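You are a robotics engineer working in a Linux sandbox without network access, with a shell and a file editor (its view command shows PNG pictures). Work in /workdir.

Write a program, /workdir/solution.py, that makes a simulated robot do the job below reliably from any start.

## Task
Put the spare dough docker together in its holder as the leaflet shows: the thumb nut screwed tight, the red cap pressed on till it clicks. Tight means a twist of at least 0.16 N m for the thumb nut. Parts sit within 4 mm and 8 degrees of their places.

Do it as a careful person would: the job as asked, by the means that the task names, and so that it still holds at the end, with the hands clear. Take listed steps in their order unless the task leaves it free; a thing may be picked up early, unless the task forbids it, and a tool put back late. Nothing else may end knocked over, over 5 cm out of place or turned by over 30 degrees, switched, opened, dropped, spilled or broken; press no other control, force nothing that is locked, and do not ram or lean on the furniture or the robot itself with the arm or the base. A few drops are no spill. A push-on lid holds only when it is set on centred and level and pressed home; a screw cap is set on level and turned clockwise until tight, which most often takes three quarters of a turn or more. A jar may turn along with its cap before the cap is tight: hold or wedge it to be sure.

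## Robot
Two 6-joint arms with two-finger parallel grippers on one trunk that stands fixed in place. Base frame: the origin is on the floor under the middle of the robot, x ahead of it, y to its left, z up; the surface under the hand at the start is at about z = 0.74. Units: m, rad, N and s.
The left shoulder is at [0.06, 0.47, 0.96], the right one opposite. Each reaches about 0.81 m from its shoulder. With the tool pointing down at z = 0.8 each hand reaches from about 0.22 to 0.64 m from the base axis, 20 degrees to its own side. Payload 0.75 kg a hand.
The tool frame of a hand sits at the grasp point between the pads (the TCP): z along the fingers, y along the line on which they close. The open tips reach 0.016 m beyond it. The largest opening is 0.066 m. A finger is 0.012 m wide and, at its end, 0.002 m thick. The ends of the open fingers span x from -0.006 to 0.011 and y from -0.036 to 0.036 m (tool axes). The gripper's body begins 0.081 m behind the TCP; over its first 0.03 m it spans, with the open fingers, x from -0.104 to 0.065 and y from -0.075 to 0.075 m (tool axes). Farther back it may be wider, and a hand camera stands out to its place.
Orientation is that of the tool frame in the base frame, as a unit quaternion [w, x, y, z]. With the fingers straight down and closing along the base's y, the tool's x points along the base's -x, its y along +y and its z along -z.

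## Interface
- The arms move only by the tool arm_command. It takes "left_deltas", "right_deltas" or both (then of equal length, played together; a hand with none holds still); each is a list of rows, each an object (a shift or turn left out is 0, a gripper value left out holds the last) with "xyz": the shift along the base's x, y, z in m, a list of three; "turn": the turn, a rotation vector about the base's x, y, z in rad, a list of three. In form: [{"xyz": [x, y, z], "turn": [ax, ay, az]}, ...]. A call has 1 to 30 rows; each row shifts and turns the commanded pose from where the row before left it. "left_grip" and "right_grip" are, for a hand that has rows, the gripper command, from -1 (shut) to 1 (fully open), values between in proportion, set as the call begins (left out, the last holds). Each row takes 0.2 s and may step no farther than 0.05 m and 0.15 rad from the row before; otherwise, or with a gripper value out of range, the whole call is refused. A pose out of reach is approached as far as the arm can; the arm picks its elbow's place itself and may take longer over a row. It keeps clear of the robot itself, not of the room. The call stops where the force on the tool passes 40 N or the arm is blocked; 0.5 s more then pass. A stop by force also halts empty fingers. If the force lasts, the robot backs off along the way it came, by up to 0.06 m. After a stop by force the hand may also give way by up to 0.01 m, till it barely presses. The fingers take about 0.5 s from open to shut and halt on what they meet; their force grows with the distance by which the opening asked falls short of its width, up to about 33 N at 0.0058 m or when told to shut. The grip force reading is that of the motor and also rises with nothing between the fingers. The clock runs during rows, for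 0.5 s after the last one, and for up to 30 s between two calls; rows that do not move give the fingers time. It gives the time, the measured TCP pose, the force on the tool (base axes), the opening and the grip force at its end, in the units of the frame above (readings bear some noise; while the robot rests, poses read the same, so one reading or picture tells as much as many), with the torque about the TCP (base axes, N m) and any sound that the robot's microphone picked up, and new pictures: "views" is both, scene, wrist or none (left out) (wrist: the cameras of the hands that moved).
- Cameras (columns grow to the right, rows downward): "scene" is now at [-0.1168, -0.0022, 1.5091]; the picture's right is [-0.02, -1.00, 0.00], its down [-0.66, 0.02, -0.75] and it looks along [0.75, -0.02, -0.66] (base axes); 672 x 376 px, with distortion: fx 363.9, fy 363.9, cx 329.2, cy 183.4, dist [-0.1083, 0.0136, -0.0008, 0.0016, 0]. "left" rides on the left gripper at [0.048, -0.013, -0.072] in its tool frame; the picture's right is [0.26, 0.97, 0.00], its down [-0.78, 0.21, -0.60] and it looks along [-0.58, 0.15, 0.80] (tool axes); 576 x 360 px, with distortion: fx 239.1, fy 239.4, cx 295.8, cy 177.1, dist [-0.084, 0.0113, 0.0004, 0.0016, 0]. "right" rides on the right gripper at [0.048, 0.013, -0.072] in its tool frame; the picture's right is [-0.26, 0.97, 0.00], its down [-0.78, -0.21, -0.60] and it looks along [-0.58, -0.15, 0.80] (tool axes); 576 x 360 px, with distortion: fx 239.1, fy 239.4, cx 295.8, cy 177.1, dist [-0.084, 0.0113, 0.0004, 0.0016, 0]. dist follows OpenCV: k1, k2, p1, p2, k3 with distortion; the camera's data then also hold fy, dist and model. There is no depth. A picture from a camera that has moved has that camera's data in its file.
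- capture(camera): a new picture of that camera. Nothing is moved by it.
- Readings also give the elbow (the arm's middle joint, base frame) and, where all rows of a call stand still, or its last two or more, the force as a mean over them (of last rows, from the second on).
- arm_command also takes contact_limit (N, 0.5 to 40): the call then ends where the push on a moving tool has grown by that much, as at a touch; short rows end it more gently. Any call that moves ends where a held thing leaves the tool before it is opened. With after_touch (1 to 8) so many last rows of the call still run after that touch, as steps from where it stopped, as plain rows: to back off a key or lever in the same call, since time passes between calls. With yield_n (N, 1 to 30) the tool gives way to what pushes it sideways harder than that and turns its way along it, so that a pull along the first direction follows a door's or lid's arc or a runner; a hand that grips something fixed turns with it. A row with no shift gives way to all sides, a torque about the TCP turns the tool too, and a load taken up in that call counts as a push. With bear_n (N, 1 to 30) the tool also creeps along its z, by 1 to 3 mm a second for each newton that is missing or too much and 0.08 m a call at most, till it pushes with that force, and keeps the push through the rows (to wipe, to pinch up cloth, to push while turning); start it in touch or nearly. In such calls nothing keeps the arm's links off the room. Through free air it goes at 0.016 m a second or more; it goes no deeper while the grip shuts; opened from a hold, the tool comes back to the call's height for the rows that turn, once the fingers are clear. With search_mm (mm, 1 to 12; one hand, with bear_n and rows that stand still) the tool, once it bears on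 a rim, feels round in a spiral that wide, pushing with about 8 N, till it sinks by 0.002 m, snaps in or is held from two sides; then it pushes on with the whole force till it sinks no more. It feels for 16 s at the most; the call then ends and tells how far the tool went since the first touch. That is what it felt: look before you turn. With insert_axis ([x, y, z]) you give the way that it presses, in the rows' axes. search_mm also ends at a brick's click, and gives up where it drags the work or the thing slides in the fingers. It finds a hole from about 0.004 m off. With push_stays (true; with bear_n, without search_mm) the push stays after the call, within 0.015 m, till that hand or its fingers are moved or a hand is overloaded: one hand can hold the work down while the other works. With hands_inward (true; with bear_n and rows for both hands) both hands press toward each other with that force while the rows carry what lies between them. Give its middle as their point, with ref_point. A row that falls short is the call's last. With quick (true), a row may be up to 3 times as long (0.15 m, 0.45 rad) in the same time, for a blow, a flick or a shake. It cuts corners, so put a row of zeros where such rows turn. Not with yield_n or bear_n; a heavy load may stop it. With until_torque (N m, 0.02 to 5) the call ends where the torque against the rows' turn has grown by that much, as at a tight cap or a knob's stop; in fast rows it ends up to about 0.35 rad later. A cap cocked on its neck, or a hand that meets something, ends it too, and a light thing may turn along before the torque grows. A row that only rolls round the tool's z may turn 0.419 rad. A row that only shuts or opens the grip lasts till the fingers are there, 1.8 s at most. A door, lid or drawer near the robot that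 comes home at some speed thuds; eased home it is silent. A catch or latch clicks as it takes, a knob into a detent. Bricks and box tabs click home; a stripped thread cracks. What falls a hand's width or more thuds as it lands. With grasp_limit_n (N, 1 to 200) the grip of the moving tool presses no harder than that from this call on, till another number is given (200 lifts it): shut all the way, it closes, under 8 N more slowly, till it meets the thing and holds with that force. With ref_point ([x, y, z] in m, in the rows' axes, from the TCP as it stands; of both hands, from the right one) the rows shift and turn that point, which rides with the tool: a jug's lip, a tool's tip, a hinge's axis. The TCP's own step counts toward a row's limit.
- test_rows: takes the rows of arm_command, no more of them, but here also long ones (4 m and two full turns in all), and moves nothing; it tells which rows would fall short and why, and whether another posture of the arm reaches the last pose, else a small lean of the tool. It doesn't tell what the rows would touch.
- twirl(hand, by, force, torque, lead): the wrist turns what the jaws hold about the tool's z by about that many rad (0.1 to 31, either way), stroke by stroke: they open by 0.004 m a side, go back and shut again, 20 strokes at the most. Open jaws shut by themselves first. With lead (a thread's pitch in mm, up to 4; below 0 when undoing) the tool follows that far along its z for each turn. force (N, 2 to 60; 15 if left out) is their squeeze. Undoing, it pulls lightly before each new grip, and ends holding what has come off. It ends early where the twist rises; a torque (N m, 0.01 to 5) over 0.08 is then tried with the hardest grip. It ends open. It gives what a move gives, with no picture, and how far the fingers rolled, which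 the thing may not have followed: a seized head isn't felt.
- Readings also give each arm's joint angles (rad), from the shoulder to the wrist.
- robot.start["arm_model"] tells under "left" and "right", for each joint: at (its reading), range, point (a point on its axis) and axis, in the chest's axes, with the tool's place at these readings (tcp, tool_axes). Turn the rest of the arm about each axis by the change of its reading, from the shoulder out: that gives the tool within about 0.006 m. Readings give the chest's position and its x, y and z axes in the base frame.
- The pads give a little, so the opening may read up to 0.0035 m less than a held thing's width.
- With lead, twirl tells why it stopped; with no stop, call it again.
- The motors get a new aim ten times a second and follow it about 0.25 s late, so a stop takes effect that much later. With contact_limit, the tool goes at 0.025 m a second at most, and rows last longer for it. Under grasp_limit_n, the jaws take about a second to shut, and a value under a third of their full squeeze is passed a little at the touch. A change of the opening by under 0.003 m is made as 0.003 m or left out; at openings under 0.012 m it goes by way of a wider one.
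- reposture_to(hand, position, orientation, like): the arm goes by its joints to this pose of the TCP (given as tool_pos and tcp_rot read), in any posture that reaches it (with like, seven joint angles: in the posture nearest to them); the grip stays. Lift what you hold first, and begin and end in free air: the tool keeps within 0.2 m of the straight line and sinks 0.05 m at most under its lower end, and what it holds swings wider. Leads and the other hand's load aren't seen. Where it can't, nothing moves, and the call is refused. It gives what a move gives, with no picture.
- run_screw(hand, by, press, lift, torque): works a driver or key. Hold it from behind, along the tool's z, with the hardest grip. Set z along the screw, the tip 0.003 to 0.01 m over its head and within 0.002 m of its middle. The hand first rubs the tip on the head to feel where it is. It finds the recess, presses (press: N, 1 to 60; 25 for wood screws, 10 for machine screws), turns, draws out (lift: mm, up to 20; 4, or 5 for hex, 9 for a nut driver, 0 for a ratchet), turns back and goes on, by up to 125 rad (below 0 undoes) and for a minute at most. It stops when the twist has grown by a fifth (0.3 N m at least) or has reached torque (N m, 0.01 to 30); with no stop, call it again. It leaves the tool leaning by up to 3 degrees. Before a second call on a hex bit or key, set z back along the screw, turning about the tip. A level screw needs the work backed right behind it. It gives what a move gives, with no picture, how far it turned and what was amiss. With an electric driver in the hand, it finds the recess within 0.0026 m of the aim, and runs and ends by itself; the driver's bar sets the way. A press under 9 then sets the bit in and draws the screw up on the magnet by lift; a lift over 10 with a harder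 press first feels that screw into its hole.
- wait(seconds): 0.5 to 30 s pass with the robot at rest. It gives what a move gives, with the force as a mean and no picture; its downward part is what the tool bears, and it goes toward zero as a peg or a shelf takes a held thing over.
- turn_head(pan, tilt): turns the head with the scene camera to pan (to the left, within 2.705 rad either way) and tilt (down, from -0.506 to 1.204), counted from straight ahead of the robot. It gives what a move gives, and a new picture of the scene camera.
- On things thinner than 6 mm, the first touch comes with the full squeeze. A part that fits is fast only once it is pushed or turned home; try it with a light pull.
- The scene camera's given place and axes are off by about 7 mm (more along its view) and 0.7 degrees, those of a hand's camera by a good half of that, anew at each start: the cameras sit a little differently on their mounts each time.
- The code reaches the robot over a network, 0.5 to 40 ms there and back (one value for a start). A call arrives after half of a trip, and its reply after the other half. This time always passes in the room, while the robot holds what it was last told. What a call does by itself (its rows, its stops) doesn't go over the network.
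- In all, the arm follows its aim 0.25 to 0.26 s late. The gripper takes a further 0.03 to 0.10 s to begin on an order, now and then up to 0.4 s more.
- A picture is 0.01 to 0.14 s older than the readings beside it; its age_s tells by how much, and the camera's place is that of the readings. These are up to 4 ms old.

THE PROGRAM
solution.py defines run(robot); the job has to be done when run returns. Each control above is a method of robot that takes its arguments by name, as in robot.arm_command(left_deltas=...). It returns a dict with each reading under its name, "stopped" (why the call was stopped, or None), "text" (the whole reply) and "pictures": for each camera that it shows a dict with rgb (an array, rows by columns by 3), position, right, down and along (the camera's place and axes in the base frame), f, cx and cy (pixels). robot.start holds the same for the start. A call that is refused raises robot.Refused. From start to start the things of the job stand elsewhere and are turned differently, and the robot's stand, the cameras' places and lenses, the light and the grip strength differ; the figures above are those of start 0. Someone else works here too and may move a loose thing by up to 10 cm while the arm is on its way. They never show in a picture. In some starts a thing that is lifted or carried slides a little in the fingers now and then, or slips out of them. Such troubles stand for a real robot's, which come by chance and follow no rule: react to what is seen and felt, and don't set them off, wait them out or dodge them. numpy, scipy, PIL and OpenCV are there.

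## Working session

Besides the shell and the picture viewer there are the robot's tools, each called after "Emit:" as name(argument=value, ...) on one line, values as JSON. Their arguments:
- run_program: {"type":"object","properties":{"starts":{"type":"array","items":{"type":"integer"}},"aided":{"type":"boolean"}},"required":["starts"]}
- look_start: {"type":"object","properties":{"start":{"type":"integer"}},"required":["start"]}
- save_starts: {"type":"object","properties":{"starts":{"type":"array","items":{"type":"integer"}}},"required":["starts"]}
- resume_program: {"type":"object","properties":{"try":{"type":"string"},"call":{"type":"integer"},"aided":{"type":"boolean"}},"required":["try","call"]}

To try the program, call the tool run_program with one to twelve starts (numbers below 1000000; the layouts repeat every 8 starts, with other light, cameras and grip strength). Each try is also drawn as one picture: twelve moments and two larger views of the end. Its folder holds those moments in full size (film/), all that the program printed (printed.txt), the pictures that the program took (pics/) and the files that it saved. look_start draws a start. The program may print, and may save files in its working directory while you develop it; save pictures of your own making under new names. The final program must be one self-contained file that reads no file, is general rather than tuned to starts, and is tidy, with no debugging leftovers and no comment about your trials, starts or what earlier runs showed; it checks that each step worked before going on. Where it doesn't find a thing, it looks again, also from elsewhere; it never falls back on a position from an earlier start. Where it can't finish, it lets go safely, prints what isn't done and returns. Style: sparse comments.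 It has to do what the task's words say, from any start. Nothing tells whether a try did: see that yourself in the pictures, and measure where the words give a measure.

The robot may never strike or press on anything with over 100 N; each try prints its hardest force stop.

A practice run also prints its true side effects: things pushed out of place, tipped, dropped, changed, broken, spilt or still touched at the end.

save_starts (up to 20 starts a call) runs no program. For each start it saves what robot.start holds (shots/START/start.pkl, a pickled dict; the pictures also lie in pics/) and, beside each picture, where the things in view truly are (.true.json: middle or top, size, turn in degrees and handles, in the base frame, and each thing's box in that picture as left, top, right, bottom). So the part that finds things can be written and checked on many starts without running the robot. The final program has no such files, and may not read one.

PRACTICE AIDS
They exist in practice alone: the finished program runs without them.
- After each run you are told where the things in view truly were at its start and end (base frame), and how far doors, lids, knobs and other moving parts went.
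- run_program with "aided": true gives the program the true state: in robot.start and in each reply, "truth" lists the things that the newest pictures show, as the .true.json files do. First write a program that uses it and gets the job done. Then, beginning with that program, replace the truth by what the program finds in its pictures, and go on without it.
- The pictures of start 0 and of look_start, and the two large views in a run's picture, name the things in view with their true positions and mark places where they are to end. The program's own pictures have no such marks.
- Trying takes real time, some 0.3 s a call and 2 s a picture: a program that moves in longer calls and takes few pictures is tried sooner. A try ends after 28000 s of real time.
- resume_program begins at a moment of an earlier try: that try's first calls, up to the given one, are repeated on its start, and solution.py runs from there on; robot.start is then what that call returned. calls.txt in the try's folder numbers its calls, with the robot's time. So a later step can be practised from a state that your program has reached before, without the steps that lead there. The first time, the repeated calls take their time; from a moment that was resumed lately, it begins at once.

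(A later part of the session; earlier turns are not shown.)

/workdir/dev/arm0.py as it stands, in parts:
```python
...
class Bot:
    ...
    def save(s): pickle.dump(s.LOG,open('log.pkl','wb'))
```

View /workdir/runs/036_start326/film.png

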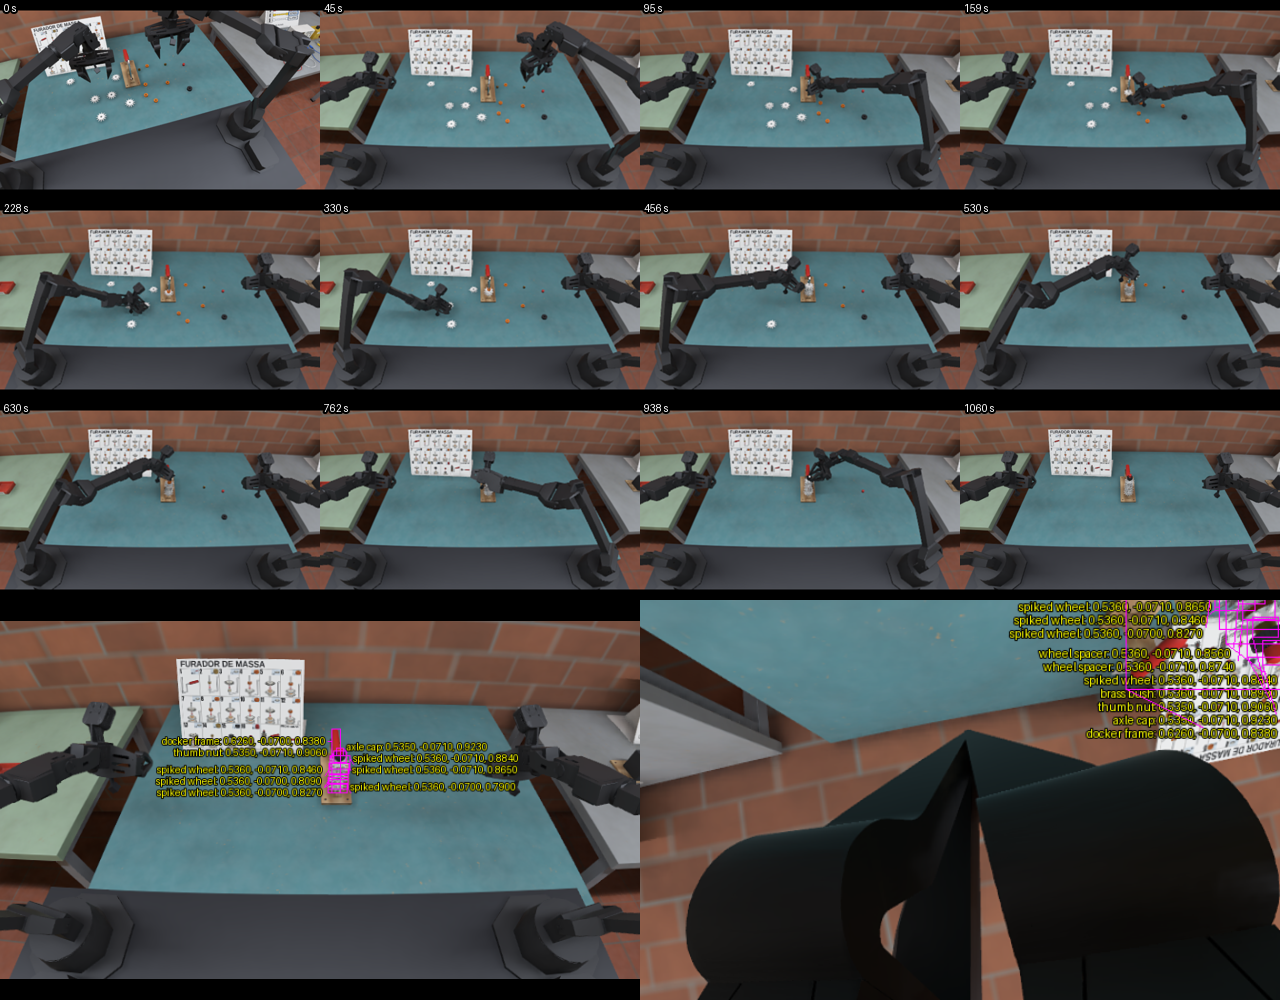

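```bash
cd /workdir/runs/036_start326 && ls pics/*.png | xargs -n1 basename | sed 's/.png//' | tr '\n' ' '; echo; sed -n '618,774p' calls.txt | awk '{printf "%s:%s:%s  ", $1,$2,$4}'; echo; grep -n "Setback" /workdir/solution.py
```

```text
000_left 000_right 000_scene 003_scene 007_left 011_left 014_left 018_left 021_left 025_left 028_left 034_right 038_right 041_right 045_right 048_right 051_right 055_right 057_scene 063_right 066_right 080_right 084_right 101_right 106_scene 112_right 115_right 128_right 131_right 143_right 153_right 157_right 160_scene 165_right 169_right 182_right 185_right 205_right 210_scene 215_left 218_left 234_left 237_left 249_left 253_scene 258_right 261_right 274_right 277_right 290_right 295_scene 300_left 303_left 317_left 320_left 331_left 335_scene 340_right 343_right 356_right 359_right 374_right 378_scene 383_left 386_left 401_left 404_left 417_left 422_scene 427_right 430_right 442_right 446_right 458_right 462_scene 467_left 470_left 482_left 486_left 500_left 504_scene 509_right 512_right 524_right 528_right 540_right 544_scene 549_left 552_left 563_left 566_left 577_left 581_scene 586_right 589_right 603_right 606_right 618_right 622_scene 627_right 630_right 642_right 645_right 653_right 663_right 666_right 765_right 769_scene 774_right 777_right 789_right 792_right 800_right 809_right 812_right 
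618:733.7:arm_command  619:734.7:wait  620:734.7:capture  621:735.6:reposture_to  622:737.8:arm_command  623:740.7:arm_command  624:743.2:arm_command  625:745.9:arm_command  626:749.2:arm_command  627:751.8:arm_command  628:756.6:arm_command  629:759.9:arm_command  630:762.4:arm_command  631:767.4:arm_command  632:770.7:arm_command  633:773.2:arm_command  634:778.1:arm_command  635:781.2:arm_command  636:783.8:arm_command  637:788.7:arm_command  638:792.0:arm_command  639:794.5:arm_command  640:799.5:arm_command  641:802.8:arm_command  642:805.3:arm_command  643:810.2:arm_command  644:813.6:arm_command  645:816.1:arm_command  646:821.0:arm_command  647:824.4:arm_command  648:826.9:arm_command  649:831.8:arm_command  650:835.1:arm_command  651:837.6:arm_command  652:842.6:arm_command  653:845.5:arm_command  654:848.0:arm_command  655:853.0:arm_command  656:856.3:arm_command  657:858.8:arm_command  658:863.7:arm_command  659:867.0:arm_command  660:869.6:arm_command  661:874.5:arm_command  662:877.8:arm_command  663:880.4:arm_command  664:885.3:arm_command  665:888.2:arm_command  666:890.7:arm_command  667:895.6:arm_command  668:899.0:arm_command  669:901.5:arm_command  670:906.4:arm_command  671:909.8:arm_command  672:912.3:arm_command  673:917.2:arm_command  674:920.5:arm_command  675:923.0:arm_command  676:928.0:arm_command  677:930.9:arm_command  678:933.4:arm_command  679:938.4:arm_command  680:941.7:arm_command  681:944.2:arm_command  682:949.1:arm_command  683:952.2:arm_command  684:955.3:arm_command  685:959.2:arm_command  686:960.1:arm_command  687:961.0:arm_command  688:962.2:arm_command  689:963.3:arm_command  690:965.4:arm_command  691:966.7:arm_command  692:967.6:arm_command  693:968.5:arm_command  694:969.7:arm_command  695:970.8:arm_command  696:972.1:arm_command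  697:974.0:arm_command  698:975.1:arm_command  699:976.2:arm_command  700:977.4:arm_command  701:978.3:arm_command  702:980.4:arm_command  703:981.7:arm_command  704:982.8:arm_command  705:984.0:arm_command  706:985.1:arm_command  707:986.0:arm_command  708:987.3:arm_command  709:988.4:arm_command  710:989.7:arm_command  711:991.3:arm_command  712:992.3:wait  713:992.3:capture  714:993.5:arm_command  715:994.3:reposture_to  716:995.8:reposture_to  717:995.8:capture  718:997.4:arm_command  719:998.7:reposture_to  720:1000.2:reposture_to  721:1001.2:wait  722:1001.2:capture  723:1002.6:arm_command  724:1003.6:wait  725:1003.6:capture  726:1005.2:arm_command  727:1006.1:arm_command  728:1007.0:arm_command  729:1007.9:arm_command  730:1010.0:arm_command  731:1011.1:arm_command  732:1012.5:arm_command  733:1016.6:arm_command  734:1018.3:arm_command  735:1019.4:arm_command  736:1020.4:wait  737:1020.4:capture  738:1021.7:arm_command  739:1022.7:wait  740:1022.8:capture  741:1024.6:arm_command  742:1025.5:arm_command  743:1026.4:arm_command  744:1027.3:arm_command  745:1028.6:arm_command  746:1030.3:arm_command  747:1031.3:wait  748:1031.3:capture  749:1032.5:arm_command  750:1033.2:reposture_to  751:1034.7:reposture_to  752:1036.0:arm_command  753:1037.7:reposture_to  754:1038.5:reposture_to  755:1039.6:arm_command  756:1040.6:wait  757:1040.6:capture  758:1041.9:arm_command  759:1042.9:wait  760:1042.9:capture  761:1043.8:reposture_to  762:1045.3:arm_command  763:1046.9:reposture_to  764:1048.2:arm_command  765:1049.2:arm_command  766:1050.3:arm_command  767:1051.4:arm_command  768:1052.5:arm_command  769:1053.6:arm_command  770:1054.7:arm_command  771:1055.8:arm_command  772:1057.3:arm_command  773:1058.7:arm_command  774:1060.3:reposture_to  
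44:class Setback(Exception):
464:        raise Setback('the head camera could not be matched to the table')
712:            raise Setback(f'the {self.side} arm cannot reach there')
749:            raise Setback(f'the {self.side} arm stopped: {stop}')
764:            raise Setback(f"the {self.side} arm stopped: {reply['stopped']}")
818:            raise Setback(f'the {self.side} arm stopped on its way down')
1021:            raise Setback('the hand cameras could not be matched to the table')
1024:            raise Setback('the holder was not found')
1075:            raise Setback(f'the {kind} is lost')
1081:            raise Setback(f'the {kind} was not found within reach')
1088:            raise Setback(f'the {kind} is not where it was')
1092:            raise Setback(f'the {kind} has to be taken another way')
1095:            raise Setback(f'the {kind} had to be drawn closer')
1099:            raise Setback(f'the {kind} has to be laid flat')
1130:            raise Setback(f'the {part.kind} could not be gripped')
1137:            raise Setback(f'the {self.hold.kind} is not in the fingers')
1160:            raise Setback('the axle was not seen')
1163:            raise Setback(f'the {kind} has slid in the fingers')
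1190:        raise Setback(f'the {self.hold.kind} does not go on the axle')
1253:            raise Setback(f'the {kind} is not on its seat')
1309:            raise Setback('the nut was not seen on the axle')
1315:            raise Setback('the nut is not tight')
1322:            raise Setback('the cap was not seen on the axle')
1336:            raise Setback('the cap did not click')
1342:            raise Setback(f'there is no room to lay the {hold.kind} down')
1371:        reason, failures = None, (Setback, self.link.robot.Refused)
1378:                print(f'Setback: {setback}.')
```

```bash
cd /workdir/runs/036_start326 && python3 - <<'E'
from PIL import Image, ImageDraw
names='084_right 101_right 106_scene 115_right 128_right 131_right 143_right 153_right 157_right 160_scene 185_right 205_right'.split()
W,H=480,300
m=Image.new('RGB',(W*3,H*4))
for i,n in enumerate(names):
    im=Image.open(f'pics/{n}.png').convert('RGB').resize((W,H))
    ImageDraw.Draw(im).text((5,5),n,fill=(255,255,0))
    m.paste(im,((i%3)*W,(i//3)*H))
m.save('/tmp/m326.png')
E
sed -n '735,770p;1120,1260p;1355,1403p' /workdir/solution.py
```

```text
            self.command = goal
        rows.append({})
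        if opening is not None:
            options[f'{self.side}_grip'] = float(np.clip(opening / .033 - 1, -1, 1))
        for first in range(0, len(rows), 30):
            reply = self.link.call('arm_command', **{f'{self.side}_deltas': rows[first:first + 30]}, **options)
            if reply['stopped'] or 'now the measured' in reply['text']:
                self.resync()
                return reply['stopped'] or 'fell short'
        return None

    def go(self, *path, **options):
        stop = self.send([self.lead(b, a) for a, b in zip((self.q,) + path, path)], **options)
        if stop and stop != 'fell short':
            raise Setback(f'the {self.side} arm stopped: {stop}')

    def travel(self, goal):
        """A long move through free air."""
        command = np.clip(self.lead(goal, self.q), *self.chain.limits.T)
        p, R, _ = self.chain.forward(command)
        try:
            reply = self.link.call('reposture_to', hand=self.side, position=p.tolist(),
                                   orientation=np.roll(Rotation.from_matrix(R).as_quat(), 1).tolist(),
                                   like=np.insert(command, 2, 0).tolist())
        except self.link.robot.Refused:
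            return self.go(goal)
        self.command, self.command_pose = command, (p, R)
        if reply['stopped']:
            self.resync()
            raise Setback(f"the {self.side} arm stopped: {reply['stopped']}")

    def carry(self, goal):
        """A long move at a gentle pace."""
        self.go(goal)
        if abs(self.q - goal).max() > .3:
            self.travel(goal)
        try:
            arm.go(arm.need(arm.point() - DRAW * heading(azimuth) + .001 * UP, arm.axes, near=arm.q), step=.008)
        finally:
            arm.grip(opening_for(part.kind))

    def grasp(self, part, azimuth, tilt):
        arm = self.arm
        self.close_on(part, azimuth, tilt)
        if not arm.holds(part.kind):
            arm.grip(opening_for(part.kind))
            raise Setback(f'the {part.kind} could not be gripped')
        up = (-np.sign(tilt) * heading(azimuth) if toppled(part) else part.axis) @ arm.axes
        centre = (part.place - arm.point(np.zeros(3))) @ arm.axes * [1, 0, 1]
        self.hold = Hold(part.kind, centre, np.arctan2(-up[0], -up[2]))

    def check_grip(self):
        if not self.arm.holds(self.hold.kind):
            raise Setback(f'the {self.hold.kind} is not in the fingers')

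    def on_axle(self, level, yaw=0, near=None, place=None):
        """Joints that hold the part level and in line with the axle, its centre at this height."""
        place = np.r_[(self.tip if place is None else place)[:2], level]
        return self.arm.need(place, attitude(self.arm.radial(place) + yaw, self.hold.tilt), self.hold.centre, near)

    def two_views(self, q):
        views = []
        for shift in (.025, -.025):
            self.arm.go(self.arm.swung(q, shift * self.arm.outward))
            views.append(self.arm.look())
        return views

    def sight(self):
        """Measures the axle's top and the held part."""
        kind = self.hold.kind
        views = self.two_views(self.on_axle(self.tip[2] + SHAPES[kind].height / 2 + .018))
        self.check_grip()
        bare = AXLE_TOP - NUT_SEAT - SHAPES['nut'].height / 2 if kind == 'cap' else THREAD
        tip, quality = fit_axle(views, self.tip, bare)
        hold, fit = fit_held(views, self.hold)
        if quality < .4:
            raise Setback('the axle was not seen')
        self.tip = tip
        if fit < .3 or abs(hold.tilt - TILT) > deg(25):
            raise Setback(f'the {kind} has slid in the fingers')
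        self.hold = hold

    def beside_tip(self, outward, left):
        """An aim near the axle's top; a little short of it, as a push drives the soft arm outward."""
        return self.tip + turn(self.arm.radial(self.tip) * UP) @ [outward - .0005, left, 0]

    def enter(self, offset):
        """Lowers the part over the axle's top; tells whether it went on."""
        arm, at = self.arm, self.hold.centre
        touch = self.beside_tip(*offset) + UP * SHAPES[self.hold.kind].height / 2
        arm.go(self.on_axle(touch[2] + .009, place=touch))
        arm.trim(touch, at, .0005, 8)
        self.check_grip()
        for push in (.005, .007):
            arm.sink(arm.point(at)[2] - touch[2] + push, at)
            if arm.point(at)[2] < touch[2] - .004:
                return True
        arm.sink(-.012, at)
        return False

    def thread(self):
        self.offered = True
        for offsets in ([(0, 0)] * 2, [(0, 0), (-.0012, 0), (.0012, 0)], [(0, .0012), (0, -.0012), (-.0025, 0)]):
            self.sight()
            if any(self.enter(offset) for offset in offsets):
                return
        raise Setback(f'the {self.hold.kind} does not go on the axle')

    def lower(self, level):
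        """Takes the part down the axle; where it catches on the thread's end, tries again a little aside."""
        arm, at = self.arm, self.hold.centre
        level = max(level, AXLE_TOP - .1 / np.cos(self.hold.tilt))  # keeps the gripper's body off the axle
        past = AXLE_TOP - THREAD + SHAPES[self.hold.kind].height / 2 - .009
        offsets = [(0, 0), (-.001, 0), (.0015, 0), (0, .0012), (0, -.0012)]
        while offsets and arm.holds(self.hold.kind) and (now := arm.point(at)[2]) > level + .003:
            goal, place = max(level, past if now > past + .005 else now - .03), self.beside_tip(*offsets[0])
            arm.go(*[self.on_axle(z, place=place) for z in np.linspace(now, goal, 4)[1:]], step=.008)
            if arm.point(at)[2] > goal + .005:
                arm.sink(-.003, at)
                offsets.pop(0)
            elif goal == level:
                return

    def withdraw(self):
        """Opens the fingers and takes them back from the axle; gives a view of it from there."""
        arm, back = self.arm, -heading(self.arm.radial(self.tip))
        arm.grip(.066 if self.hold.kind == 'wheel' else opening_for(self.hold.kind))
        if abs(self.yaw()) > .15:
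            self.swing(arm.point(self.hold.centre)[2], 0)
        start, self.hold = arm.point(), None
        arm.go(arm.need(start + .008 * back + .008 * UP), arm.need(start + .05 * back + .03 * UP))
        view = arm.look()
        arm.go(arm.need(start + .07 * back + .06 * UP))
        arm.travel(arm.need(np.r_[(start + .07 * back)[:2], HIGH]))
        return view

    def seat(self, kind):
        """Where the next part comes to rest on the axle."""
        stacked = COLLAR + .99 * sum(SHAPES[k].height for k in ORDER[:self.done]) + SHAPES[kind].height / 2
        return np.r_[self.tip[:2], {'nut': NUT_RESTS, 'cap': CAP_SEAT}.get(kind, stacked)]

    def locate(self, views, kind, guess, rise=.0012):
        """The centre of a part on the axle near guess, or None."""
        place, quality = fit_near(views, kind, guess, .004, rise)
        quality = (quality + coloured_foot(views, kind, place)) / 2
        return place if quality > .55 and abs(place[2] - guess[2]) < rise + .0025 else None

    def inspect(self, kind, guess, rise=.0012):
        """Looks with the nearer hand for a part on the axle."""
        self.arm = arm = min(self.arms, key=lambda arm: arm.reach(self.tip))
        eye = guess + .03 * UP - .045 * heading(arm.radial(self.tip))
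        arm.grip(.066)
        above = arm.need(np.r_[eye[:2], HIGH])
        arm.travel(above)
        arm.travel(arm.need(eye))
        views = self.two_views(arm.need(eye))
        arm.travel(above)
        return self.locate(views, kind, guess, rise)

    def mount(self, kind):
        if self.offered:
            place = self.inspect(kind, self.seat(kind))
            self.park(self.arm)
            if place is not None:
                return
        self.fetch(kind)
        self.thread()
        self.lower(self.seat(kind)[2] + .002)
        if self.locate([self.withdraw()], kind, self.seat(kind)) is None:
            raise Setback(f'the {kind} is not on its seat')
        self.park(self.arm)

    def yaw(self):
        return wrap(bearing(self.arm.axes[:, 2]) - self.arm.radial(self.tip))

    def swing(self, level, yaw, **options):
        """Takes the hand round the axle to this yaw; gives the twist that it then feels."""
        arm = self.arm
        if self.hold:
            offset = arm.point(self.hold.centre) - self.tip
            if norm(offset[:2]) < .012 and offset[2] < SHAPES[self.hold.kind].height / 2 - .003:
                self.withdraw()
        start = arm.point()
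        for q in (arm.solve(start + .025 * UP, arm.axes, near=arm.q), arm.solve(np.r_[start[:2], HIGH])):
            if q is not None and arm.point()[2] < HIGH - .02:
                (arm.carry if self.hold else arm.travel)(q)
        if self.hold and arm.reading('grip_width') > .004:
            self.put_back()
        self.hold = None
        self.park(arm)

    def persist(self, step, *arguments):
        """Does the step, starting it anew from a safe pose after each setback."""
        reason, failures = None, (Setback, self.link.robot.Refused)
        for attempt in range(8):
            try:
                if attempt:
                    self.recover()
                return step(*arguments)
            except failures as setback:
                print(f'Setback: {setback}.')
                reason = setback
        for _ in range(3):
            with suppress(*failures):
                self.recover()
                break
        raise Trouble(reason)

    def work(self):
        self.persist(self.survey)
        for kind in ORDER[self.done:]:
            self.link.clicked = self.offered = False
            self.persist(self.mount, kind)
            if kind in ('nut', 'cap'):
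                self.persist(self.tighten if kind == 'nut' else self.press)
            self.done += 1


def run(robot):
    job = Job(robot)
    try:
        job.work()
    except Trouble as trouble:
        print(f"Stopped: {trouble}. Not done: {', '.join(ORDER[job.done:])}.")
    else:
        print('The docker is together: the nut is tight and the cap has clicked.')
```

View /tmp/m326.png

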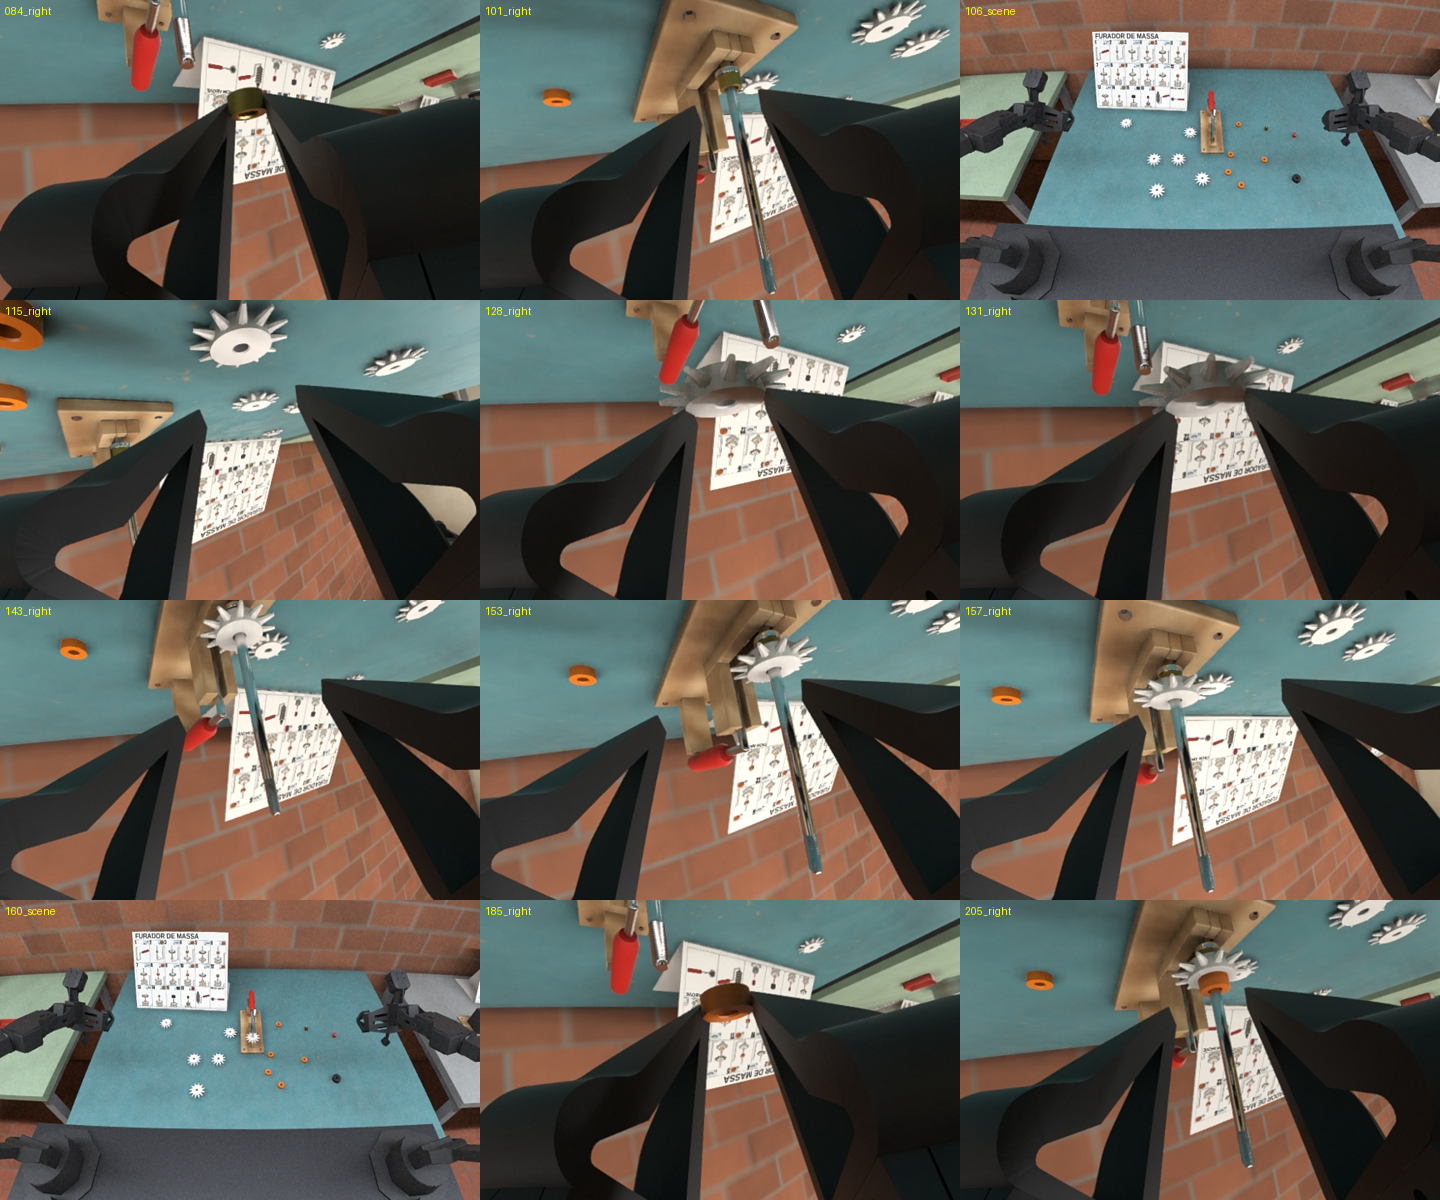

